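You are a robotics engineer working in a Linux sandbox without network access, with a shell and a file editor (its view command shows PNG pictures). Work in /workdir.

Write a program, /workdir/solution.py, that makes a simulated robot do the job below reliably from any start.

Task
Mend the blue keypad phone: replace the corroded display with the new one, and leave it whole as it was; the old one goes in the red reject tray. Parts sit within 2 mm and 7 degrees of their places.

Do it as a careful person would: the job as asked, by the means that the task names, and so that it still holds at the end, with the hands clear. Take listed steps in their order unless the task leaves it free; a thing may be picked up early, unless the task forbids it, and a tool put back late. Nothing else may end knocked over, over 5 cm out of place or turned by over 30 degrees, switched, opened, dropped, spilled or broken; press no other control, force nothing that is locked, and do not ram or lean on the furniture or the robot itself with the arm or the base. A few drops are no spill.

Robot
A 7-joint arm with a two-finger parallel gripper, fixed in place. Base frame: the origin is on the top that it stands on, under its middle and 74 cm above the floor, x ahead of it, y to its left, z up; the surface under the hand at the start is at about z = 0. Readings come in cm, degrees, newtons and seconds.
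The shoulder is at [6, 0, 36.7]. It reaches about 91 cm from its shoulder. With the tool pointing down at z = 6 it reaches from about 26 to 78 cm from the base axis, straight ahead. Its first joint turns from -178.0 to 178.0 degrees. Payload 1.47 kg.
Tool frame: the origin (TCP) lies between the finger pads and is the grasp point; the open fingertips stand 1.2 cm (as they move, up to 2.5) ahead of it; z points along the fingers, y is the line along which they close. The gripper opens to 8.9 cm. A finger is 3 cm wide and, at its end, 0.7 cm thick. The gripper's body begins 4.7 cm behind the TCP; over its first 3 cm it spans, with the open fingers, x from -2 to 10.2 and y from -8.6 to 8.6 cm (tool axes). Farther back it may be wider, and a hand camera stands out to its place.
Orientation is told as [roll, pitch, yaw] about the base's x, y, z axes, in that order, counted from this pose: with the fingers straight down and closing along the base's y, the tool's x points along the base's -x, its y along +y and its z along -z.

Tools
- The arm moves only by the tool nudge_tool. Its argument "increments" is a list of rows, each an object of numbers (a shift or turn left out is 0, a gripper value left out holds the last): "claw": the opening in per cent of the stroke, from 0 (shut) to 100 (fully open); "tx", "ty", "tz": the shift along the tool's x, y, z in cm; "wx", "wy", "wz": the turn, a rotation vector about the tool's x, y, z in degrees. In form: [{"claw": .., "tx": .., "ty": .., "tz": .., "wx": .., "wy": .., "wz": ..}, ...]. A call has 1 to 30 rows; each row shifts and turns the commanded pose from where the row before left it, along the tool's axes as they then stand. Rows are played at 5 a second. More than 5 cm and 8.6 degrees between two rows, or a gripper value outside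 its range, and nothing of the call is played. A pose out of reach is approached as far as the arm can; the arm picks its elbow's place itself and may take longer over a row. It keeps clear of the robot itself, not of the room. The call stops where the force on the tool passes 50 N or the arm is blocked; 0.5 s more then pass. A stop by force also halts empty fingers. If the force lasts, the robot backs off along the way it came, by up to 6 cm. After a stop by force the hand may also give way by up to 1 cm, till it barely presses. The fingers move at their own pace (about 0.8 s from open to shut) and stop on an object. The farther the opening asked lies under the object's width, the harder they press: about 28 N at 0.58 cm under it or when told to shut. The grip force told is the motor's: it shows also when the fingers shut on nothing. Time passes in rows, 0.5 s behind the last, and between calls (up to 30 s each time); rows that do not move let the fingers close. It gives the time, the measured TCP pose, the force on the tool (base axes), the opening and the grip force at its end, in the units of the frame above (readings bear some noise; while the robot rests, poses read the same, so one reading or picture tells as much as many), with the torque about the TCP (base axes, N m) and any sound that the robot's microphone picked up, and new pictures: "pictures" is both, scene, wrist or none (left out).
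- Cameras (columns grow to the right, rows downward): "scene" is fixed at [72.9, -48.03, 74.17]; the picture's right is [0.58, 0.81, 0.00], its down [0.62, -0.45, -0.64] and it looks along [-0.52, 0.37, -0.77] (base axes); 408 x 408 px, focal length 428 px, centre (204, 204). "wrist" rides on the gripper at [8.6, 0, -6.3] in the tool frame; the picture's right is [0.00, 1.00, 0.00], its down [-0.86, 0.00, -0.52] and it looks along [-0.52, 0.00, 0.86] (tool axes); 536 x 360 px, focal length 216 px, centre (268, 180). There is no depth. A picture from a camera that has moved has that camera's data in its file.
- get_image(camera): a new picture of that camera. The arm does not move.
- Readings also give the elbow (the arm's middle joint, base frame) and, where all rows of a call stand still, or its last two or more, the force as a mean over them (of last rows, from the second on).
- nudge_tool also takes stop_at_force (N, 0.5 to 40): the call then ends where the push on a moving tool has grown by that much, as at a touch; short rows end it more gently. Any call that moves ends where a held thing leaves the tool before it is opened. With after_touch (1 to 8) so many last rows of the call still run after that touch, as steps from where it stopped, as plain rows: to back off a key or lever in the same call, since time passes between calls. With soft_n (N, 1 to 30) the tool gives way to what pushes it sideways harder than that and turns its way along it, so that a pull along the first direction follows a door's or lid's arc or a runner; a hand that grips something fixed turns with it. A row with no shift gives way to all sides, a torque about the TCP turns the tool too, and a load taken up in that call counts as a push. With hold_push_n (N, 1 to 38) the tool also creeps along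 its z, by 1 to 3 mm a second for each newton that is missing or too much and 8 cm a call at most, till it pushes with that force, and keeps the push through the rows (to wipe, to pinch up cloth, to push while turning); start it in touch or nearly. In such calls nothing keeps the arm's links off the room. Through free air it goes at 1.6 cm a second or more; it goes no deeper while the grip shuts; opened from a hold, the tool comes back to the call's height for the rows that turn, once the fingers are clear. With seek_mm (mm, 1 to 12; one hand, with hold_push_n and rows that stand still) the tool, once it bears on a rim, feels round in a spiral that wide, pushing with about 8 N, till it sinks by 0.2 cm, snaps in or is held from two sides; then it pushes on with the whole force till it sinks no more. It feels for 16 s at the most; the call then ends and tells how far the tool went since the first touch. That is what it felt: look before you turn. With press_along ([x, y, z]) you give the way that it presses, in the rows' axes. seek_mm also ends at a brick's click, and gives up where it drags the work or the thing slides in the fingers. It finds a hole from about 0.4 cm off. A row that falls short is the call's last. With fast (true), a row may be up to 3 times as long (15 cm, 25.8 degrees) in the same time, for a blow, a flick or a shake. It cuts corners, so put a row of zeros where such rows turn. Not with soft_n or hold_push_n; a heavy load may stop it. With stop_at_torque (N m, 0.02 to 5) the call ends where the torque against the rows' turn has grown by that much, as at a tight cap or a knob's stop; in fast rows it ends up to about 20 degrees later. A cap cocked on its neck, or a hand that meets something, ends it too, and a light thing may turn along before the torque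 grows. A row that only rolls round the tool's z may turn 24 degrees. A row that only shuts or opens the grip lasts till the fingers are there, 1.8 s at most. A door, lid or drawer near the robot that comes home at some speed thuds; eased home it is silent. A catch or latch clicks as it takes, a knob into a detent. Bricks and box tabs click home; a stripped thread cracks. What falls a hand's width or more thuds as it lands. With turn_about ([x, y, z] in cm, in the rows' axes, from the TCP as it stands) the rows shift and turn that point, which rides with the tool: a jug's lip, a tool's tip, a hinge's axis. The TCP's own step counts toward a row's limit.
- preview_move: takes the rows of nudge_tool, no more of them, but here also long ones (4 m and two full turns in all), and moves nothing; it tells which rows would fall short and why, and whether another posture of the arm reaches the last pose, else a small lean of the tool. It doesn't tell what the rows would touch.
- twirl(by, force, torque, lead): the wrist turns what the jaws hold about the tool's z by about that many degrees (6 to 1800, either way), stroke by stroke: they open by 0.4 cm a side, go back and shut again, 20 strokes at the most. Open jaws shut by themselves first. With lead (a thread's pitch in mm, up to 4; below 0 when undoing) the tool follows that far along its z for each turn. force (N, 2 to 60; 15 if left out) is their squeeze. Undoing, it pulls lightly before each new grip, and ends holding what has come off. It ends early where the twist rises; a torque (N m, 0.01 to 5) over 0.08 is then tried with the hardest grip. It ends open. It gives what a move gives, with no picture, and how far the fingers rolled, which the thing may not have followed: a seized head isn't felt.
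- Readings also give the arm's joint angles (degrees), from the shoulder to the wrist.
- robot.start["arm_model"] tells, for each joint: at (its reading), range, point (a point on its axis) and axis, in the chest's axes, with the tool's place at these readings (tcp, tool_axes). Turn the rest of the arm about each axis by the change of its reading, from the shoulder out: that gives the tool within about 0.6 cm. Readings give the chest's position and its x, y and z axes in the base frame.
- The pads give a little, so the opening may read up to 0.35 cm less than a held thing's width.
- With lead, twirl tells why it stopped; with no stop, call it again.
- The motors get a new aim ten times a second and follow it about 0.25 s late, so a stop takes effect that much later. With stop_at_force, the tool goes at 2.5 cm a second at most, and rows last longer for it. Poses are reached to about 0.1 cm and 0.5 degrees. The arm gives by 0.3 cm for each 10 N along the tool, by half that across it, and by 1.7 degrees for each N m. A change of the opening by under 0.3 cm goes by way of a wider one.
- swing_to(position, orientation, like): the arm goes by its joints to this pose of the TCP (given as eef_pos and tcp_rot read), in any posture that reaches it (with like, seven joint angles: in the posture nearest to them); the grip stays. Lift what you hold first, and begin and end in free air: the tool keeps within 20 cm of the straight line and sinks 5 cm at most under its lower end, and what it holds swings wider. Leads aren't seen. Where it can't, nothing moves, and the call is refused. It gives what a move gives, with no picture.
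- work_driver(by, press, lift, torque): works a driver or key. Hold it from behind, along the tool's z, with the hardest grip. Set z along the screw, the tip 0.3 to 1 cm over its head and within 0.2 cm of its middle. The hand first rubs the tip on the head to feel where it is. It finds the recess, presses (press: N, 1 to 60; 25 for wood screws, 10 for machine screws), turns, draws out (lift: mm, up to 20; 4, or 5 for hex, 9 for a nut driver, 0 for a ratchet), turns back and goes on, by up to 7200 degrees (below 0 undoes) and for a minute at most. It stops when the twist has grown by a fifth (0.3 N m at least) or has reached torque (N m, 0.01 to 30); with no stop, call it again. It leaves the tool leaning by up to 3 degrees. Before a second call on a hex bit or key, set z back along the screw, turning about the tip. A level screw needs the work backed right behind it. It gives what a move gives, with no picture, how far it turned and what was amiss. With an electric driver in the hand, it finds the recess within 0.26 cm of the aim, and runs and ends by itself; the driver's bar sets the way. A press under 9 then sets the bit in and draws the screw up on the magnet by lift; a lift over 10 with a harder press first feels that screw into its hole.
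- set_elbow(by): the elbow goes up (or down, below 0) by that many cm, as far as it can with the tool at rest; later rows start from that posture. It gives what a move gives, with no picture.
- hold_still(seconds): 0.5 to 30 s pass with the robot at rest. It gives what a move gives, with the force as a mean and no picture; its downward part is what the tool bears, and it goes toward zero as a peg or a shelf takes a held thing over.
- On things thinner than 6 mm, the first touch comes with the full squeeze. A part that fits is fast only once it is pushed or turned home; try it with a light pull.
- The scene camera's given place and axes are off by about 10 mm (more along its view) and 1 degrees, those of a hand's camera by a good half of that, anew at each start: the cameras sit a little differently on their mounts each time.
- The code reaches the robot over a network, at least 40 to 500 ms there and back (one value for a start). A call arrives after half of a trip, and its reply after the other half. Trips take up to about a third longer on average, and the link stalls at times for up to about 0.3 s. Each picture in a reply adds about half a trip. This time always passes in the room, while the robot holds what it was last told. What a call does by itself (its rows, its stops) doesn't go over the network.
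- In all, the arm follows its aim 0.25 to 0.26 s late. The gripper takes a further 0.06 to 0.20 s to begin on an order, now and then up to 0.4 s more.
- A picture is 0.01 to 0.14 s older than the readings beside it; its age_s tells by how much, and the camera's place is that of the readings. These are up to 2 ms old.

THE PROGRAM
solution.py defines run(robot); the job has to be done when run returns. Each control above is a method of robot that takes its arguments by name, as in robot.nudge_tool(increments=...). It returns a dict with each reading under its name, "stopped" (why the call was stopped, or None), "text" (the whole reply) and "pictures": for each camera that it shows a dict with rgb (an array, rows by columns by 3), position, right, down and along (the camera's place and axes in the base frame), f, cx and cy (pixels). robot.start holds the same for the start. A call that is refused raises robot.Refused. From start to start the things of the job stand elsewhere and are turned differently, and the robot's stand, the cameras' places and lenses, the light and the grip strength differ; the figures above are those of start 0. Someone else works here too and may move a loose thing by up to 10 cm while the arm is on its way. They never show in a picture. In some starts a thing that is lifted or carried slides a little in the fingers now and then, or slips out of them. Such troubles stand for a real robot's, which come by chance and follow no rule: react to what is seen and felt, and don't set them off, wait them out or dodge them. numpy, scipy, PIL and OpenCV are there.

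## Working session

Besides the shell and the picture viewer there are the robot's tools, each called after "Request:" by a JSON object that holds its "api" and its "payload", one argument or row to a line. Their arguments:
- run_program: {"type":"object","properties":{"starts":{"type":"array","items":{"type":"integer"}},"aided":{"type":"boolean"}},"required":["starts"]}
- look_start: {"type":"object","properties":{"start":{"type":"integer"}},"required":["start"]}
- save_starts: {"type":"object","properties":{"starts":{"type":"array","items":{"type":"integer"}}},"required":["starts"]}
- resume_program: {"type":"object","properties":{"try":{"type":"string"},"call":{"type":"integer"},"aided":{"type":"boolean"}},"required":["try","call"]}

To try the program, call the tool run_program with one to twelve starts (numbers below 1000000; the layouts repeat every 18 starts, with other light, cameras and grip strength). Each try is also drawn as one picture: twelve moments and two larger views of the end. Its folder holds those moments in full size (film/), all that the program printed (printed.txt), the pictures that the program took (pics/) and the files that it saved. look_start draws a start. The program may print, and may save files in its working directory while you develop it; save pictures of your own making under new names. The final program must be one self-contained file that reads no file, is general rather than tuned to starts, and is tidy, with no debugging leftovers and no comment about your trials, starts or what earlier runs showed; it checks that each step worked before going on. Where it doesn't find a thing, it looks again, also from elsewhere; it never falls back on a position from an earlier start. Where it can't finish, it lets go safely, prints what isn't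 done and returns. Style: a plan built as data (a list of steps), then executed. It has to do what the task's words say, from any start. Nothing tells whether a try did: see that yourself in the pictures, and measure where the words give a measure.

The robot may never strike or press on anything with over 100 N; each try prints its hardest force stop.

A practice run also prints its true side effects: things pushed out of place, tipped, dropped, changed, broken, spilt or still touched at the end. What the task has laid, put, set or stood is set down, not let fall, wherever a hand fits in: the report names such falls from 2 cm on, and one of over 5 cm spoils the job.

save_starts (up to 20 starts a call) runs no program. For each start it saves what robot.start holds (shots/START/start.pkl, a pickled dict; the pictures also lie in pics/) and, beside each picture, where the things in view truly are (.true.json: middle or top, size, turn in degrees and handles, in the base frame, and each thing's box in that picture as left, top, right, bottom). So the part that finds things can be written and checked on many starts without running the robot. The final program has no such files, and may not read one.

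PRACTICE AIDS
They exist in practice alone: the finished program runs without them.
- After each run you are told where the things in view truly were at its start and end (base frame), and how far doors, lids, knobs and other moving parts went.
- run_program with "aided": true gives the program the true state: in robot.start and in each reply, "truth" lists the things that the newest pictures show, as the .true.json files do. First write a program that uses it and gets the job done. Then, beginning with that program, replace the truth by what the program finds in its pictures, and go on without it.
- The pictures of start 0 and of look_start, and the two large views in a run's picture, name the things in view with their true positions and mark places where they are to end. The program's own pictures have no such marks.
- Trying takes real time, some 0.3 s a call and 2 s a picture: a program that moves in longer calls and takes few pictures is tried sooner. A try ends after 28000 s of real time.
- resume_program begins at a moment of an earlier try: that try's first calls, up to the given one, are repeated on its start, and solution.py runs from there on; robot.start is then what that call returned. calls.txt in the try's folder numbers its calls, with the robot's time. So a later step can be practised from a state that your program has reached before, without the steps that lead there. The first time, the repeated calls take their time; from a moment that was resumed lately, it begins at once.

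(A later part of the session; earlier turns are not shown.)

View /workdir/a.png

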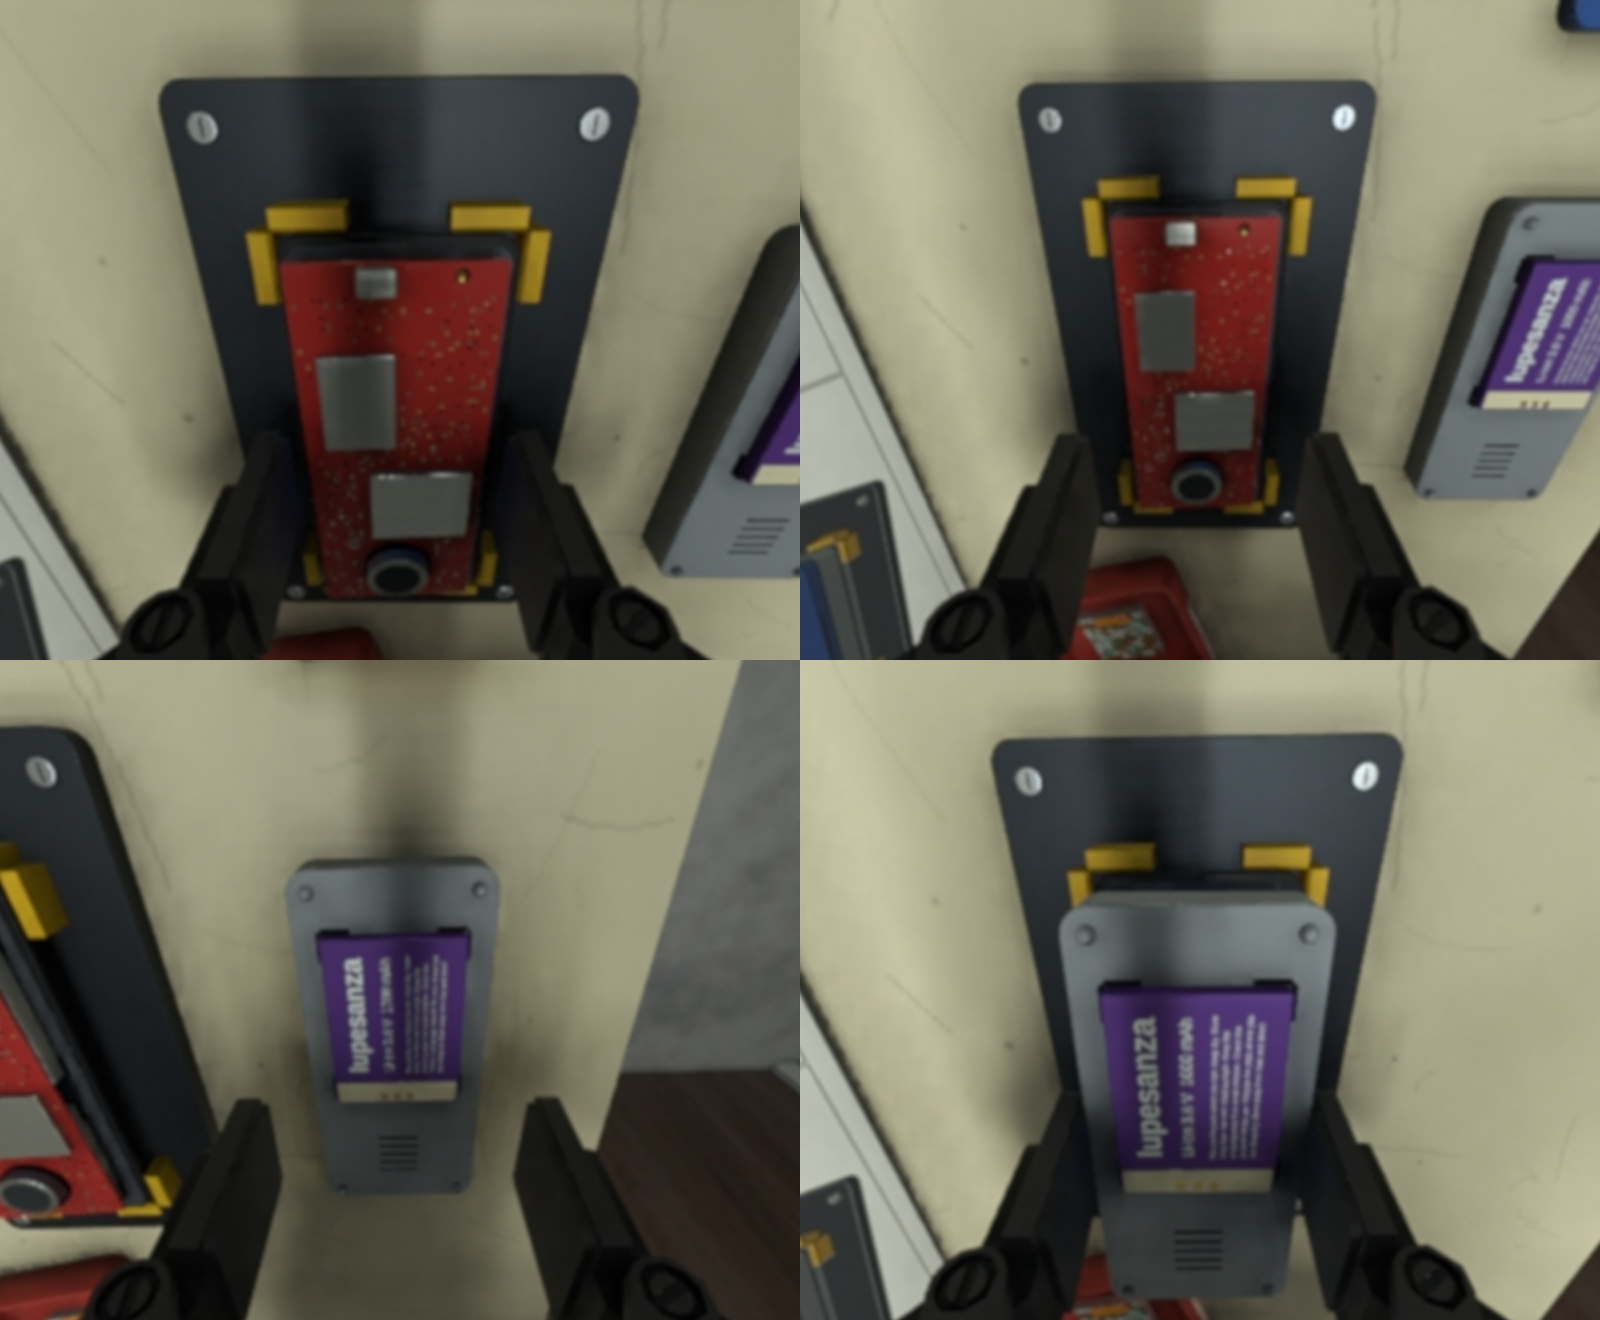

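```bash
cd /workdir; awk '/choose circuit board OnBattery/{f=1} f' runs/046_start124/log.txt | grep -v "picture\|joints" | cut -c1-250 | head -40; grep "calibrate" runs/046_start124/log.txt | cut -c1-250; echo; grep -h "noted circuit board" runs/04[016]*/log.txt | grep "TRUE (.* 2.50 " | awk '{for(i=1;i<=NF;i++) if($i=="board") print $(i+3)}' | sort | uniq -c;  grep -h "track red circuit board" runs/04[016]*/log.txt | grep "TRUE (.* 2.50 " | awk '{for(i=1;i<=NF;i++) if($i=="q") print $(i+4)}' | sort -n | awk '{a[NR]=$1} END{print NR, a[1],a[int(NR*.05)],a[int(NR*.5)],a[int(NR*.95)],a[NR]}'
```

```text
[  147 c 81 cpu  28]   choose circuit board OnBattery ((4.5, -0.35, 0, 0.0, False, 0, 0, False, 0.0), 5.5, 'psi -20', 'OnBattery')
[  150 c 84 cpu  28]     track red circuit board 1 q 0.89 (0.14 -0.01 2.76 yaw -0.2 tilt 1.1) from (0.00 0.00 2.50 yaw -0.0 tilt 0.0) TRUE (0.20 -0.03 2.50 yaw 0.9 tilt 0)
[  150 c 84 cpu  28]     noted circuit board (0.14 -0.01 2.76 yaw -0.2 tilt 1.1) TRUE (0.20 -0.03 2.50 yaw 0.9 tilt 0)
[  154 c 86 cpu  28]     feel False F 2.5 miss [0.06 0.04 0.1 ] None
[  155 c 87 cpu  28]     reach_in False [ 0.04 -0.04  0.02 -0.05 -0.08 -0.04]
[  155 c 88 cpu  29]     track red circuit board 1 q 0.93 (0.16 -0.01 2.75 yaw -0.3 tilt 1.1) from (0.14 -0.01 2.76 yaw -0.2 tilt 1.1) TRUE (0.20 -0.03 2.50 yaw 0.9 tilt 0)
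[  155 c 88 cpu  29]     track red circuit board 1 q 0.97 (0.06 0.00 2.67 yaw -0.1 tilt 1.1) from (0.16 -0.01 2.75 yaw -0.3 tilt 1.1) TRUE (0.20 -0.03 2.50 yaw 0.9 tilt 0)
[  155 c 88 cpu  29]   close_up [ 0.03  0.01 -0.01 -0.01 -0.01 -0.14] vs seen False in tool [-0.01 -0.03 -2.01  0.04 -0.09 -0.18] w 5.51
[  158 c 89 cpu  29]     opening 3.9 4.11
[  161 c 91 cpu  29] PRINT Trying again: the fingers did not close on the circuit board.
[  165 c 94 cpu  29]   look_at (0.14 -0.01 2.76 yaw 0.9 tilt 0.0) 10 ('(-3.89 -2.09 10.01 yaw 31.0 tilt 0.4)', 'psi 12')
[  165 c 94 cpu  30]     search red circuit board 0.67 (-15.46 6.19 2.71 yaw -0.6 tilt 21.3) 0.65 (-20.44 7.53 -0.22 yaw 8.8 tilt 8.0) 0.64 (-18.45 7.22 0.61 yaw -176.6 tilt 16.5) TRUE (0.20 -0.03 2.50 yaw -0.1 tilt 0)
[  170 c 97 cpu  30]   look_at (-15.46 6.19 2.71 yaw 0.9 tilt 0.0) 10 ('(-13.51 8.25 9.98 yaw 60.9 tilt 0.1)', 'psi 10')
[  170 c 97 cpu  31]     search red circuit board 0.70 (-18.99 0.84 1.27 yaw -129.2 tilt 45.0) 0.63 (-17.69 2.49 0.71 yaw -167.3 tilt 3.2) 0.54 (-20.05 2.44 1.06 yaw 17.9 tilt 8.1) TRUE (0.20 -0.03 2.50 yaw -0.1 tilt 0)
[  179 c102 cpu  32]   look_at (-18.99 0.84 1.27 yaw 0.9 tilt 0.0) 10 ('(-15.08 8.90 9.99 yaw -59.1 tilt 0.3)', 'psi -114')
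[  179 c102 cpu  32]     search red circuit board 0.62 (-18.18 2.00 0.25 yaw 14.9 tilt 0.6) 0.53 (-18.23 5.18 0.84 yaw -164.0 tilt 10.8) 0.46 (-19.20 5.62 1.31 yaw -130.2 tilt 22.9) TRUE (0.20 -0.03 2.50 yaw -0.1 tilt 0)
[  194 c110 cpu  33]   look_at (-18.18 2.00 0.25 yaw 0.9 tilt 0.0) 10 ('(-12.32 8.06 9.95 yaw -179.2 tilt 0.1)', 'psi 132')
[  194 c110 cpu  34]     search red circuit board 0.57 (-14.95 4.04 -0.64 yaw 116.5 tilt 25.3) 0.43 (-16.83 4.27 -0.66 yaw 54.2 tilt 23.2) TRUE (0.20 -0.03 2.50 yaw -0.1 tilt 0)
[  194 c110 cpu  34]     track red circuit board 2 q 0.54 (-17.80 1.79 -0.71 yaw 14.9 tilt 0.7) from (-18.18 2.00 0.25 yaw 14.9 tilt 0.6) TRUE (0.20 -0.03 2.50 yaw -0.1 tilt 0)
[  194 c110 cpu  34]     track red circuit board 2 q 0.48 (-18.83 6.48 1.36 yaw -168.3 tilt 11.1) from (-18.23 5.18 0.84 yaw -164.0 tilt 10.8) TRUE (0.20 -0.03 2.50 yaw -0.1 tilt 0)
[  194 c110 cpu  35]     track red circuit board 2 q 0.38 (-18.51 5.32 1.55 yaw -144.1 tilt 22.2) from (-19.20 5.62 1.31 yaw -130.2 tilt 22.9) TRUE (0.20 -0.03 2.50 yaw -0.1 tilt 0)
[  194 c110 cpu  35]     track red circuit board 2 q 0.53 (-15.03 4.65 -1.25 yaw 102.4 tilt 38.4) from (-14.95 4.04 -0.64 yaw 116.5 tilt 25.3) TRUE (0.20 -0.03 2.50 yaw -0.1 tilt 0)
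[  194 c110 cpu  35]     track red circuit board 2 q 0.43 (-17.37 4.53 -0.07 yaw 54.9 tilt 23.7) from (-16.83 4.27 -0.66 yaw 54.2 tilt 23.2) TRUE (0.20 -0.03 2.50 yaw -0.1 tilt 0)
[  194 c111 cpu  36]     search red circuit board 0.61 (-16.27 3.93 0.08 yaw -165.0 tilt 0.5) 0.56 (-18.16 5.05 0.64 yaw 31.4 tilt 0.2) TRUE (0.20 -0.03 2.50 yaw -0.1 tilt 0)
[  206 c116 cpu  37]   look_at (-16.27 3.93 0.08 yaw 0.9 tilt 0.0) 10 ('(-12.34 8.01 10.00 yaw 61.2 tilt 0.3)', 'psi 13')
[  206 c116 cpu  38]     search red circuit board 1.18 (-0.29 0.09 2.85 yaw -3.2 tilt 3.3) 0.63 (-17.17 3.96 2.02 yaw -162.4 tilt 4.9) 0.56 (-17.82 2.66 1.35 yaw 24.7 tilt 16.7) TRUE (0.20 -0.03 2.50 yaw -0.1 tilt 0)
[  211 c119 cpu  38]   look_at (-0.29 0.09 2.85 yaw 0.9 tilt 0.0) 10 ('(-4.33 -2.05 9.96 yaw 30.6 tilt 0.1)', 'psi 12')
[  211 c119 cpu  39]     search red circuit board 1.09 (0.07 -0.06 2.58 yaw -0.7 tilt 1.4) 0.65 (-19.77 6.86 0.84 yaw 12.7 tilt 2.8) 0.63 (-17.75 7.60 1.19 yaw 165.4 tilt 31.2) TRUE (0.20 -0.03 2.50 yaw -0.1 tilt 0)
[  218 c123 cpu  40]   look_at (0.07 -0.06 2.58 yaw 0.9 tilt 0.0) 10 ('(-1.89 -2.14 9.93 yaw -29.2 tilt 0.4)', 'psi -46')
[  218 c123 cpu  41]     search red circuit board 1.05 (0.10 -0.02 2.54 yaw -0.2 tilt 1.8) 0.69 (-18.47 7.28 0.90 yaw -0.5 tilt 15.6) TRUE (0.20 -0.03 2.50 yaw -0.1 tilt 0)
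[  218 c123 cpu  41]     track red circuit board 2 q 1.07 (0.09 -0.05 2.61 yaw -0.7 tilt 0.7) from (0.07 -0.06 2.58 yaw -0.7 tilt 1.4) TRUE (0.20 -0.03 2.50 yaw -0.1 tilt 0)
[  218 c123 cpu  41]     track red circuit board 2 q 0.66 (-18.26 6.66 1.36 yaw 6.5 tilt 12.4) from (-19.77 6.86 0.84 yaw 12.7 tilt 2.8) TRUE (0.20 -0.03 2.50 yaw -0.1 tilt 0)
[  218 c123 cpu  41]     track red circuit board 2 q 0.68 (-17.85 7.94 1.56 yaw 170.1 tilt 34.1) from (-17.75 7.60 1.19 yaw 165.4 tilt 31.2) TRUE (0.20 -0.03 2.50 yaw -0.1 tilt 0)
[  218 c123 cpu  42]     track red circuit board 2 q 1.06 (0.09 -0.05 2.61 yaw -0.7 tilt 0.8) from (0.10 -0.02 2.54 yaw -0.2 tilt 1.8) TRUE (0.20 -0.03 2.50 yaw -0.1 tilt 0)
[  218 c123 cpu  42]     track red circuit board 2 q 0.66 (-17.75 6.71 1.40 yaw 3.8 tilt 16.0) from (-18.47 7.28 0.90 yaw -0.5 tilt 15.6) TRUE (0.20 -0.03 2.50 yaw -0.1 tilt 0)
[  218 c123 cpu  42]     track red circuit board 2 q 1.06 (0.09 -0.05 2.60 yaw -0.7 tilt 0.7) from (0.09 -0.05 2.61 yaw -0.7 tilt 0.7) TRUE (0.20 -0.03 2.50 yaw -0.1 tilt 0)
[  218 c123 cpu  42]     noted circuit board (0.07 -0.04 2.50 yaw -0.7 tilt 0.0) TRUE (0.20 -0.03 2.50 yaw -0.1 tilt 0)
[  223 c124 cpu  42]   choose circuit board OnBattery ((4.5, -0.35, 0, 0.0, False, 0, 0, False, 0.0), 5.5, 'psi -21', 'OnBattery')
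[  227 c127 cpu  43]     track red circuit board 1 q 0.92 (0.11 0.01 2.68 yaw -0.9 tilt 0.6) from (0.07 -0.04 2.50 yaw -0.7 tilt 0.0) TRUE (0.20 -0.03 2.50 yaw -0.1 tilt 0)
[  227 c127 cpu  43]     noted circuit board (0.02 0.02 2.50 yaw -1.1 tilt 0.0) TRUE (0.20 -0.03 2.50 yaw -0.1 tilt 0)
[   31 c 15 cpu  10]     calibrate 5 [ 0.02  0.02  0.2   0.33 -0.26  1.06] phone [34.9  10.03  0.  ] 179.14098786807065 q [np.float64(1.02), np.float64(0.95), np.float64(0.86), np.float64(0.82), np.float64(0.86)] dir [np.float64(0.803), np.float64(0.

     50 2.50
      1 2.76
      1 2.91
162 -1.25 1.56 2.52 2.70 2.91
```

```bash
cd /workdir && ls && ls src dev runs | head -120 && wc -l src/*.py
```

```text
a.png
b.png
dev
final.py
m_2.png
m_scene.png
m_wrist.png
pics
runs
shots
solution.py
src
start0
dev:
build.sh
calib0.py
col.py
col2.py
e0.npy
e1.py
e10.py
e11.py
e12.py
e13.py
e14.py
e15.py
e16.npy
e16.py
e17.py
e18.py
e19.py
e2.py
e20.py
e21.py
e22.py
e3.py
e4.py
e5.py
e6.py
e7.py
e8.py
e9.py
ed.py
geo.py
geofit.py
kin.py
lay.py
lib.py
lib2.py
mont.py
orth.py
seat.sh
short.py
show.sh
src_v1
src_v2
src_v3
src_v4
src_v5
t1.py
t10.py
t11.py
t12.py
t13.py
t14.py
t15.py
t16.py
t17.py
t18.py
t19.py
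t2.py
t20.py
t21.py
t22.py
t23.py
t24.py
t25.py
t26.py
t27.py
t28.py
t29.pkl
t29.py
t3.py
t30.py
t31.py
t4.py
t5.py
t6.py
t7.py
t8.py
t9.py
vt.py
wrap.py
x1.py

runs:
002_start0
003_start0
004_start0
005_start0
006_start0
007_start0
008_start0
009_start0
010_start0
010_start11
010_start16
010_start18
011_start17
011_start6
012_start0
013_start16
014_start16
015_start16
016_start16
017_start16
018_start16
019_start16
020_start10
020_start17
020_start4
020_start9
021_start10
021_start17
021_start4
021_start9
022_start16
022_start29
023_start16
024_start16
025_start16
026_start16
027_start16
  184 src/p1.py
  285 src/p2.py
  298 src/p3.py
  309 src/p4.py
  502 src/p5.py
 1578 total
```

```bash
cd /workdir && cat src/p1*.py src/p2*.py
```

```text
"""Mend the blue keypad phone: swap its corroded display for the new one and close it again.

Lengths are in cm, angles in degrees and forces in newtons.  Poses are 4 x 4 matrices in the
robot's base frame.  The frame of a thing lies in the middle of its underside, with x along it.
"""
import contextlib
import itertools
from collections import namedtuple

import cv2
import numpy as np
from scipy.optimize import least_squares
from scipy.spatial.transform import Rotation

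RANDOM = np.random.default_rng(1)


class Trouble(Exception):
    """Something that keeps a step from being done."""


class Slip(Trouble):
    """The held part has left the fingers."""


class Lost(Trouble):
    """A thing was not found, wherever it was looked for."""


# ---------------------------------------------------------------- poses

def twist(vector):
    """Pose(s) from a shift and a rotation vector."""
    vector = np.asarray(vector, float)
    result = np.zeros(vector.shape[:-1] + (4, 4))
    result[..., :3, :3] = Rotation.from_rotvec(vector[..., 3:], degrees=True).as_matrix()
    result[..., :3, 3] = vector[..., :3]
    result[..., 3, 3] = 1
    return result


def pose(x=0.0, y=0.0, z=0.0, roll=0.0, pitch=0.0, yaw=0.0):
    return twist([x, y, z, roll, pitch, yaw])


def inverse(frame):
    return np.linalg.inv(frame)


def offset(origin, frame):
    """Shift and rotation vector that lead from origin to frame, in origin's axes."""
    step = inverse(origin) @ frame
    return np.r_[step[:3, 3], Rotation.from_matrix(step[:3, :3]).as_rotvec(degrees=True)]


def place(frame, points):
    """Points given in a frame (or in many frames), seen from outside it."""
    return points @ np.swapaxes(frame[..., :3, :3], -1, -2) + frame[..., None, :3, 3]


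def raised(frame, height):
    return pose(z=height) @ frame


def heading(frame):
    return np.degrees(np.arctan2(frame[1, 0], frame[0, 0]))


def tilt(frame):
    return np.degrees(np.arccos(min(1.0, abs(frame[2, 2]))))


def levelled(frame, height=0.0):
    return pose(frame[0, 3], frame[1, 3], height, yaw=heading(frame))


def distance(first, second):
    return np.linalg.norm(first[:3, 3] - second[:3, 3])


# ---------------------------------------------------------------- what the things look like

# A block's top shows its colour.  Its outline is "sharp" (good for measuring), "faint" or None.
Block = namedtuple("Block", "colour x y z outline corner", defaults=("sharp", 0.0))


def spaced(low, high, step):
    """Middles of equal cells, about one step long, between low and high."""
    count = max(1, int(round((high - low) / step)))
    return low + (np.arange(count) + 0.5) * (high - low) / count


def rim(block, step):
    """Points along the outline of a block, each with its outward direction."""
    (x0, x1), (y0, y1), corner = block.x, block.y, block.corner
    if 2 * corner >= x1 - x0 - 1e-6:
        angles = np.radians(np.arange(0, 360, 45))
        return [((x0 + x1) / 2 + corner * c, (y0 + y1) / 2 + corner * s, c, s)
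                for c, s in zip(np.cos(angles), np.sin(angles))]
    cut = max(corner, 0.15)
    along = spaced(x0 + cut, x1 - cut, step) if x1 - x0 > 2 * cut else []
    across = spaced(y0 + cut, y1 - cut, 0.7 * step) if y1 - y0 > 2 * cut else []
    return ([(x, y, 0, side) for x in along for y, side in ((y0, -1), (y1, 1))]
            + [(x, y, side, 0) for y in across for x, side in ((x0, -1), (x1, 1))])


class Shape:
    """A thing made of blocks: coloured spots and edges to see it by, and solids to keep clear of."""

    def __init__(self, blocks, clue, step, solids=None, frame=np.eye(4)):
        self.clue, self.frame = clue, frame
        self.solids = np.array([block[1:4] for block in solids or blocks if block.z[1] > block.z[0]])
        spots, colours, edges = [], [], []
        for index, block in enumerate(blocks):
            grain = step / 2 if block.colour == clue and np.ptp(block.x) < 2 * step else step
            for x, y in itertools.product(spaced(*block.x, grain), spaced(*block.y, grain)):
                covered = any(b.x[0] - 0.1 < x < b.x[1] + 0.1 and b.y[0] - 0.1 < y < b.y[1] + 0.1
                              for b in blocks[index + 1:])
                if block.colour and not covered:
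                    spots.append((x, y, block.z[1]))
                    colours.append(block.colour)
            for x, y, out_x, out_y in rim(block, 0.7 * step) if block.outline else []:
                wall, sharp = block.z[1] - block.z[0], block.outline == "sharp"
                edges.append((x, y, block.z[1], out_x, out_y, -wall, sharp, index))
                if wall:
                    edges.append((x, y, block.z[0], out_x, out_y, wall, sharp, index))
        edges = np.array(edges)
        self.spots, self.colours = place(frame, np.array(spots)), np.array(colours)
        self.edges = place(frame, edges[:, :3])
        self.outward = np.c_[edges[:, 3:5], np.zeros(len(edges))] @ frame[:3, :3].T
        self.along = np.cross(frame[:3, 2], self.outward)
        self.wall = edges[:, 5]
        self.sharp = edges[:, 6] > 0
        self.block = edges[:, 7]


def span(first, second):
    return min(first, second), max(first, second)


def slots(height):
    return [Block(None, (x - 0.07, x + 0.07), (-0.65, 0.65), (height, height), "faint")
            for x in (-4.7, -4.3, -3.9, -3.5, -3.1)]


CORNERS = list(itertools.product((-1, 1), repeat=2))
PLATE = Block("dark", (-9, 9), (-5, 5), (0, 0.7), corner=0.6)
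SCREWS = [Block(None, span(7.82 * a, 8.4 * a), span(3.82 * b, 4.4 * b), (0.83, 0.83), corner=0.29)
          for a, b in CORNERS]
GUIDES = [Block("amber", span(x0 * a, x1 * a), span(y0 * b, y1 * b), (1.76, 1.76))
          for x0, x1, y0, y1 in ((6.21, 6.66, 1.12, 2.75), (4.53, 6.16, 2.78, 3.25)) for a, b in CORNERS]
FASCIA = Block(None, (-6.1, 6.1), (-2.7, 2.7), (0.8, 2.0), None)
KEYPAD = Block(None, (0.3, 4.9), (-2.1, 2.1), (2.0, 2.5), None)
PINS = [Block(None, (x - 0.15, x + 0.15), (y - 0.15, y + 0.15), (2.0, 2.8), None)
        for x, y in ((-0.3, 1.7), (5.3, -1.3))]
LID = Block("blue", (-6.1, 6.1), (-2.7, 2.7), (0.07, 0.7), corner=0.8)
TAB = Block("orange", (1.39, 2.14), (-1.03, 1.03), (0.47, 0.47))

PHONE = Shape([PLATE] + SCREWS + [LID._replace(z=(3.37, 4.0))], "blue", 1.0,
              [PLATE, FASCIA, KEYPAD] + PINS + [guide._replace(z=(0.8, 1.8)) for guide in GUIDES])
COVER = Shape([LID, Block("light", (0.7, 3.2), (-0.15, 0.15), (0.8, 0.8), "faint")] + slots(0.8), "blue", 0.8)
HOUSING = Shape([Block("grey", (-6.1, 6.1), (-2.7, 2.7), (-0.1, 1.34), corner=0.8),
                 Block(None, (-0.9, -0.06), (-1.9, 1.9), (1.4, 1.9), None),
                 Block("purple", (-0.06, 4.5), (-1.9, 1.9), (1.4, 1.87))] + slots(1.4), "purple", 0.8)
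BOARD = Shape([Block("red", (-5.5, 5.7), (-2.25, 2.25), (0, 0.04)),
               Block("light", (-2.2, 0.2), (-1.9, 0.7), (0.32, 0.32)),
               Block("light", (1.1, 3.7), (0.06, 1.75), (0.26, 0.26)),
               Block(None, (-4.7, -2.9), (-0.9, 0.9), (0.1, 0.6), None),
               Block("dark", (-4.2, -3.4), (-0.4, 0.4), (0.6, 0.6), None)], "red", 0.7)
OLD_DISPLAY = Shape([Block("stained", (-2.2, 2.2), (-1.9, 1.9), (-0.03, 0.41)), TAB], "orange", 0.5)
NEW_DISPLAY = Shape([Block("light", (-2.2, 2.2), (-1.9, 1.9), (-0.03, 0.41)), TAB], "orange", 0.5)
STAND = Shape([Block("light", (-3.5, 3.5), (-3.0, 3.0), (0, 0.5)),
               Block("light", (-1.6, 1.6), (-1.2, 1.2), (0.5, 1.1))], "light", 1.0)
TRAY = Shape([Block("red", (-6, 6), (-4.5, 4.5), (0, 2.0), corner=1.0)], "red", 1.0,
             [Block(None, (-6, 6), (-4.5, 4.5), (0, 0.4))]
             + [Block(None, span(5.6 * a, 6 * a), (-4.5, 4.5), (0, 2.0)) for a in (-1, 1)]
             + [Block(None, (-6, 6), span(4.1 * a, 4.5 * a), (0, 2.0)) for a in (-1, 1)])
LEAFLET = Shape([Block("table", (-21, 21), (-3, 0), (0, 0), None),
                 Block("paper", (-21, 21), (0.1, 9.7), (0, 0), "faint"),
                 Block("dark", (-14.5, -5.3), (3.3, 6.7), (0, 0), None),
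                 Block("blue", (-13.5, -6.7), (5.5, 7.7), (0, 0), None),
                 Block("dark", (4.0, 16.3), (1.4, 8.2), (0, 0)),
                 Block("blue", (5.9, 14.3), (2.9, 6.7), (0, 0))], "blue", 1.2,
                [Block(None, (-21, 21), (0, 30.5), (-8, 0))], pose(roll=61))


# ---------------------------------------------------------------- seeing

# Ranges of log(red / green), log(blue / green) and log brightness, counted from the table top's,
# then the width of the fade beyond them and the weight of that colour as evidence.
PALETTE = {
    "table": ((-0.03, 0.05), (-0.07, 0.04), (-0.9, 0.3), 0.04, 1.0),
    "paper": ((-0.09, 0.0), (0.06, 0.19), (-0.45, 0.7), 0.04, 1.0),
    "light": ((-0.1, 0.0), (0.06, 0.22), (-0.8, 0.7), 0.06, 1.0),
    "grey": ((-0.12, -0.03), (0.12, 0.26), (-0.95, 0.1), 0.06, 1.0),
    "dark": ((-0.18, 0.0), (0.12, 0.4), (-3.0, -0.85), 0.1, 1.0),
    "blue": ((-0.6, -0.26), (0.45, 0.9), (-1.7, 0.1), 0.12, 1.5),
    "purple": ((0.03, 0.5), (0.3, 1.0), (-1.7, 0.1), 0.1, 2.0),
    "red": ((0.4, 1.5), (-0.15, 0.25), (-1.9, 0.1), 0.15, 1.5),
    "orange": ((0.27, 0.6), (-1.4, -0.15), (-1.2, 0.3), 0.1, 3.0),
    "rust": ((0.14, 0.4), (-0.35, -0.05), (-1.5, -0.4), 0.06, 1.0),
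    "verdigris": ((-0.55, -0.18), (-0.08, 0.16), (-1.4, -0.1), 0.06, 1.0),
}
TABLE_TONE = np.array([0.08, -0.2, 5.15])
FAINT_EDGE = 0.035
REACH = 85


def tones(rgb):
    logs = np.log(rgb + 8.0)
    return np.dstack([logs[..., 0] - logs[..., 1], logs[..., 2] - logs[..., 1], logs.mean(axis=2)])


def sample(image, pixels, method=cv2.INTER_LINEAR):
    """Values of an image at a 2-D array of pixel places; zero outside it."""
    return cv2.remap(image, (pixels - 0.5).astype(np.float32), None, method)


class Camera:
    """What has been learnt about a camera: the error of its given pose and the table's tone in it."""

    def __init__(self):
        self.error = np.eye(4)
        self.table = TABLE_TONE.copy()


class View:
    """One picture, with the maps that poses are judged by."""

    def __init__(self, picture, camera):
        self.camera = camera
        self.given = np.eye(4)
        self.given[:3, :3] = Rotation.from_matrix(
            np.array([picture[axis] for axis in ("right", "down", "along")]).T).as_matrix()
        self.given[:3, 3] = picture["position"]
        self.focal, self.centre = picture["f"], np.array([picture["cx"], picture["cy"]])
        self.rgb = cv2.GaussianBlur(np.asarray(picture["rgb"], np.float32), (0, 0), 0.6)
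        self.tones = tones(self.rgb)
        self.open = np.ones(self.rgb.shape[:2], np.float32)
        self.maps = {}

    @property
    def frame(self):
        return self.given @ self.camera.error

    def project(self, points, frame=np.eye(4), eye=None):
        seen = place(inverse(self.frame if eye is None else eye) @ frame, points)
        return np.where(seen[..., 2:] > 0.5,
                        self.centre + self.focal * seen[..., :2] / np.maximum(seen[..., 2:], 0.5), -99.0)

    def lift(self, pixels, height):
        """Points at the given heights that show at these pixels; nan where there are none."""
        rays = np.c_[(pixels - self.centre) / self.focal, np.ones(len(pixels))] @ self.frame[:3, :3].T
        reach = (height - self.frame[2, 3]) / np.where(rays[:, 2] < -0.05, rays[:, 2], np.nan)
        return self.frame[:3, 3] + rays * reach[:, None]

    def hide(self, corners, margin):
        """Leave out the part of the picture that a convex body covers."""
        seen = place(inverse(self.frame), corners)
        ahead, behind = seen[seen[:, 2] > 0.5, None], seen[seen[:, 2] <= 0.5]
        if not len(ahead):
            return
        cuts = ahead + (behind - ahead) * ((0.5 - ahead[..., 2]) / (behind - ahead)[..., 2])[..., None]
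        seen = np.concatenate([ahead[:, 0], cuts.reshape(-1, 3)])
        hull = cv2.convexHull(np.round(self.centre + self.focal * seen[:, :2] / seen[:, 2:]).astype(np.int32))
        cv2.fillConvexPoly(self.open, hull, 0)
        cv2.polylines(self.open, [hull], True, 0, 2 * margin + 1)
        self.maps.clear()

    def learn_table(self, phone):
        """Take the table's tone from a ring around the phone's fixture."""
        ring = np.array([(x, y, 0) for x, y, _, _ in rim(PLATE._replace(x=(-12, 12), y=(-8, 8)), 0.5)])
        pixels = self.project(ring, phone)
        found = sample(self.tones, pixels[None])[0]
        found = found[self.shows(pixels) & (np.abs(found - TABLE_TONE) < [0.2, 0.25, 1.0]).all(axis=1)]
        if len(found) > 20:
            self.camera.table = np.median(found, axis=0)
            self.maps.clear()

    def shows(self, pixels):
        return sample(self.open, pixels[None])[0] > 0.99

    def reference(self):
        """Tone of the table top in this picture, whose exposure may differ from the last one's."""
        if "reference" not in self.maps:
            alike = np.abs(self.tones[..., :2] - self.camera.table[:2]).max(axis=2) < 0.04
            level = np.percentile(self.tones[alike, 2], 65) if alike.mean() > 0.03 else self.camera.table[2]
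            self.maps["reference"] = np.r_[self.camera.table[:2], level].astype(np.float32)
        return self.maps["reference"]

    def share(self, colour):
        """From 0 to 1, how well each pixel matches a colour."""
        if colour == "stained":
            stains = np.maximum(self.share("rust"), self.share("verdigris"))
            return cv2.dilate(cv2.blur(stains, (2, 2)), np.ones((7, 7)))
        *ranges, fade, _ = PALETTE[colour]
        low, high = np.array(ranges, np.float32).T + self.reference()
        beyond = np.maximum(low - self.tones, self.tones - high) * np.float32([1, 1, 0.3])
        return np.clip(1 - beyond.max(axis=2) / fade, 0, 1)

    def evidence(self, colour, blur):
        """From -1 to 1, how much each pixel speaks for a colour; 0 where the hand is in the way."""
        if (colour, blur) not in self.maps:
            self.maps[colour, blur] = cv2.GaussianBlur((2 * self.share(colour) - 1) * self.open, (0, 0), blur)
        return self.maps[colour, blur]

    def contrast(self, blur):
        """Products of the picture's gradients (xx, xy, yy), which give the contrast across any line."""
        if blur not in self.maps:
            smooth = cv2.GaussianBlur(self.rgb, (0, 0), blur) * (1 + blur) / np.exp(self.reference()[2]) / 2
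            down, right = np.gradient(smooth, axis=(0, 1))
            products = np.dstack([(a * b).mean(axis=2) for a, b in ((right, right), (right, down), (down, down))])
            self.maps[blur] = np.where(self.open[..., None] > 0, products,
                                       np.float32([1, 0, 1]) * FAINT_EDGE ** 2).astype(np.float32)
        return self.maps[blur]


def visible_edges(shape, frame, view):
    """Indices of the edge points that a view shows, with their pixels and the edges' normals there."""
    pixels = view.project(shape.edges, frame)
    run = view.project(shape.edges + 0.05 * shape.along, frame) - pixels
    normals = run[:, ::-1] * [1, -1] / np.maximum(np.linalg.norm(run, axis=1, keepdims=True), 1e-9)
    other_end = view.project(shape.edges + shape.wall[:, None] * shape.frame[:3, 2], frame)
    wall_pixels = np.abs(((other_end - pixels) * normals).sum(axis=1))
    facing = ((place(inverse(frame), view.frame[None, :3, 3]) - shape.edges) * shape.outward).sum(axis=1) > 0
    seen = (shape.wall <= 0) | (facing & (wall_pixels > 3.5))
    index = np.flatnonzero(seen & view.shows(pixels + 3 * normals) & view.shows(pixels - 3 * normals))
    return index, pixels[index], normals[index]


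def colour_score(shape, frames, view, blur):
    pixels = view.project(shape.spots, frames)
    total, weights = 0.0, 0.0
    for colour in np.unique(shape.colours):
        chosen = shape.colours == colour
        weight = PALETTE[colour][-1] if colour in PALETTE else 1.0
        total = total + weight * sample(view.evidence(colour, blur), pixels[:, chosen]).sum(axis=1)
        weights += weight * chosen.sum()
    return total / weights


def edge_score(shape, frames, view, blur):
    """Mean contrast, from 0 to 1, across the edges; the first frame decides which of them show."""
    index, _, normals = visible_edges(shape, frames[0], view)
    if len(index) < 8:
        return np.zeros(len(frames))
    products = sample(view.contrast(blur), view.project(shape.edges[index], frames))
    mix = np.c_[normals[:, 0] ** 2, 2 * normals[:, 0] * normals[:, 1], normals[:, 1] ** 2]
    strength = np.sqrt(np.maximum((products * mix).sum(axis=2), 0))
    return (strength / (strength + FAINT_EDGE)).mean(axis=1)


def match(shape, frames, views, blur):
    """How well a shape in each of these poses explains the views: about 1 if it is there, 0 if not."""
    return np.mean([0.5 * colour_score(shape, frames, view, blur) + edge_score(shape, frames, view, blur)
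                    for view in views], axis=0)


def climb(shape, start, views, spread, rounds=8, count=250):
    """Random search around a pose, narrowing round by round."""
    best, cover = np.zeros(6), np.diag(np.square(spread))
    for blur in np.geomspace(3.0, 0.8, 3).repeat(rounds // 3 + 1)[-rounds:]:
        trials = RANDOM.multivariate_normal(best, cover, count)
        trials[0] = best
        scores = match(shape, start @ twist(trials), views, blur) - 0.002 * np.square(trials / spread).sum(axis=1)
        elite = trials[np.argsort(-scores)[:count // 12]]
        best = elite[:count // 25].mean(axis=0)
        cover = 0.8 * (elite - best).T @ (elite - best) / len(elite) + 0.15 * cover
    return start @ twist(best)


def measure_edges(shape, frame, view, reach):
    """Edge points of the shape, with the places and normals of the picture's edges next to them."""
    index, pixels, normals = visible_edges(shape, frame, view)
    keep = shape.sharp[index]
    index, pixels, normals = index[keep], pixels[keep], normals[keep]
    if not len(index):
        return index, pixels, normals
    steps = np.arange(-reach - 1, reach + 1.01, 0.25)
    lines = pixels[:, None] + steps[:, None] * normals[:, None]
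    sideways = (normals[:, ::-1] * [1, -1])[:, None]
    profile = np.mean([sample(view.rgb, lines + s * sideways, cv2.INTER_CUBIC) for s in (-1.5, 0, 1.5)], axis=0)
    slope = np.linalg.norm(profile[:, 4:] - profile[:, :-4], axis=2) / np.exp(view.reference()[2])
    before, middle, after, steps = slope[:, :-2], slope[:, 1:-1], slope[:, 2:], steps[3:-3]
    merit = np.where((middle >= before) & (middle > after), middle * np.exp(-np.square(steps / reach)), 0)
    row, peak = np.arange(len(index)), merit.argmax(axis=1)
    bend = np.minimum((before - 2 * middle + after)[row, peak], -1e-9)
    shift = steps[peak] + 0.125 * np.clip((before - after)[row, peak] / bend, -1, 1)
    keep = merit[row, peak] > FAINT_EDGE
    return index[keep], (pixels + shift[:, None] * normals)[keep], normals[keep]


def edge_errors(shape, frame, view, measured, eye=None):
    index, pixels, normals = measured
    return ((view.project(shape.edges[index], frame, eye) - pixels) * normals).sum(axis=1)


def polish(shape, frame, views, prior, spread):
    """Least-squares fit of the edges, held to a prior pose as firmly as its spread says."""
    for reach in (2.5, 2.0, 1.5):
        measured = [measure_edges(shape, frame, view, reach) for view in views]

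        def errors(step):
            trial = frame @ twist(step)
            misses = np.concatenate([edge_errors(shape, trial, *pair) for pair in zip(views, measured)])
            return np.r_[misses / np.sqrt(np.hypot(misses, 0.5) / 0.5), offset(prior, trial) / spread]

        frame = frame @ twist(least_squares(errors, np.zeros(6), x_scale=[1, 1, 1, 10, 10, 10], max_nfev=8).x)
    return frame


def quality(shape, frame, views):
    return match(shape, frame[None], views, 0.8)[0]


def track(shape, start, views, spread):
    """Pose of a shape that should be near the given one, and how well it matches there."""
    frame = polish(shape, climb(shape, start, views, np.array(spread)), views, start, np.array(spread))
    return frame, quality(shape, frame, views)


def guesses(shape, view, heights, count=4000):
    """Level poses, turned at random, that put the shape's telling colour where the view has it."""
    _, blobs = cv2.connectedComponents((view.evidence(shape.clue, 0.8) > 0.2).astype(np.uint8))
    rows, columns = np.nonzero(blobs)
    if not len(rows):
        return np.zeros((0, 4, 4))
    odds = np.bincount(blobs.ravel())[blobs[rows, columns]] ** -0.5
    chosen = RANDOM.choice(len(rows), count, p=odds / odds.sum())
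    frames = twist(np.outer(RANDOM.uniform(-180, 180, count), [0, 0, 0, 0, 0, 1]))
    arms = np.einsum("kij,kj->ki", frames[:, :3, :3], RANDOM.choice(shape.spots[shape.colours == shape.clue], count))
    levels = RANDOM.choice(heights, count) + arms[:, 2]
    frames[:, :3, 3] = view.lift(np.c_[columns[chosen], rows[chosen]] + 0.5, levels) - arms
    return frames[np.hypot(frames[:, 0, 3], frames[:, 1, 3]) < REACH]


def search(shape, view, heights, spread, count=3):
    """Likely poses of a shape anywhere in a view, best first, each with its quality."""
    trials, found = guesses(shape, view, heights), []
    if not len(trials):
        return found
    trials = trials[np.argsort(-colour_score(shape, trials, view, 2.0))[:150]].repeat(12, axis=0)
    trials = trials @ twist(RANDOM.normal(size=(len(trials), 6)) * spread)
    trials = trials[np.argsort(-colour_score(shape, trials, view, 1.5))]
    while len(trials) and len(found) < count:
        first = trials[0]
        found.append(track(shape, first, [view], spread))
        near = np.linalg.norm(trials[:, :2, 3] - first[:2, 3], axis=1) < np.ptp(shape.spots[:, 1])
        trials = trials[~near | (trials[:, :3, 0] @ first[:3, 0] < 0.7)]
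    return sorted(found, key=lambda result: -result[1])


def calibrate(views, phone):
    """Fit the camera's error and the phone's pose to views from several sides; gives the pose."""
    camera, slack = views[0].camera, np.array([0.6, 0.6, 0.6, 0.8, 0.8, 0.8])
    frames = [track(PHONE, phone, [view], (0.8, 0.8, 0.5, 1, 1, 2))[0] for view in views]
    for _ in range(3):
        measured = [measure_edges(PHONE, frame, view, 1.5) for frame, view in zip(frames, views)]

        def errors(step):
            error, trial = camera.error @ twist(step[:6]), phone @ pose(step[6], step[7], yaw=step[8])
            misses = [edge_errors(PHONE, trial, view, edges, view.given @ error)
                      for view, edges in zip(views, measured)]
            return np.concatenate([*misses, 0.3 * offset(np.eye(4), error) / slack])

        step = least_squares(errors, np.zeros(9), loss="soft_l1", f_scale=0.4).x
        camera.error, phone = camera.error @ twist(step[:6]), phone @ pose(step[6], step[7], yaw=step[8])
        frames = [phone] * len(views)
    return phone
```

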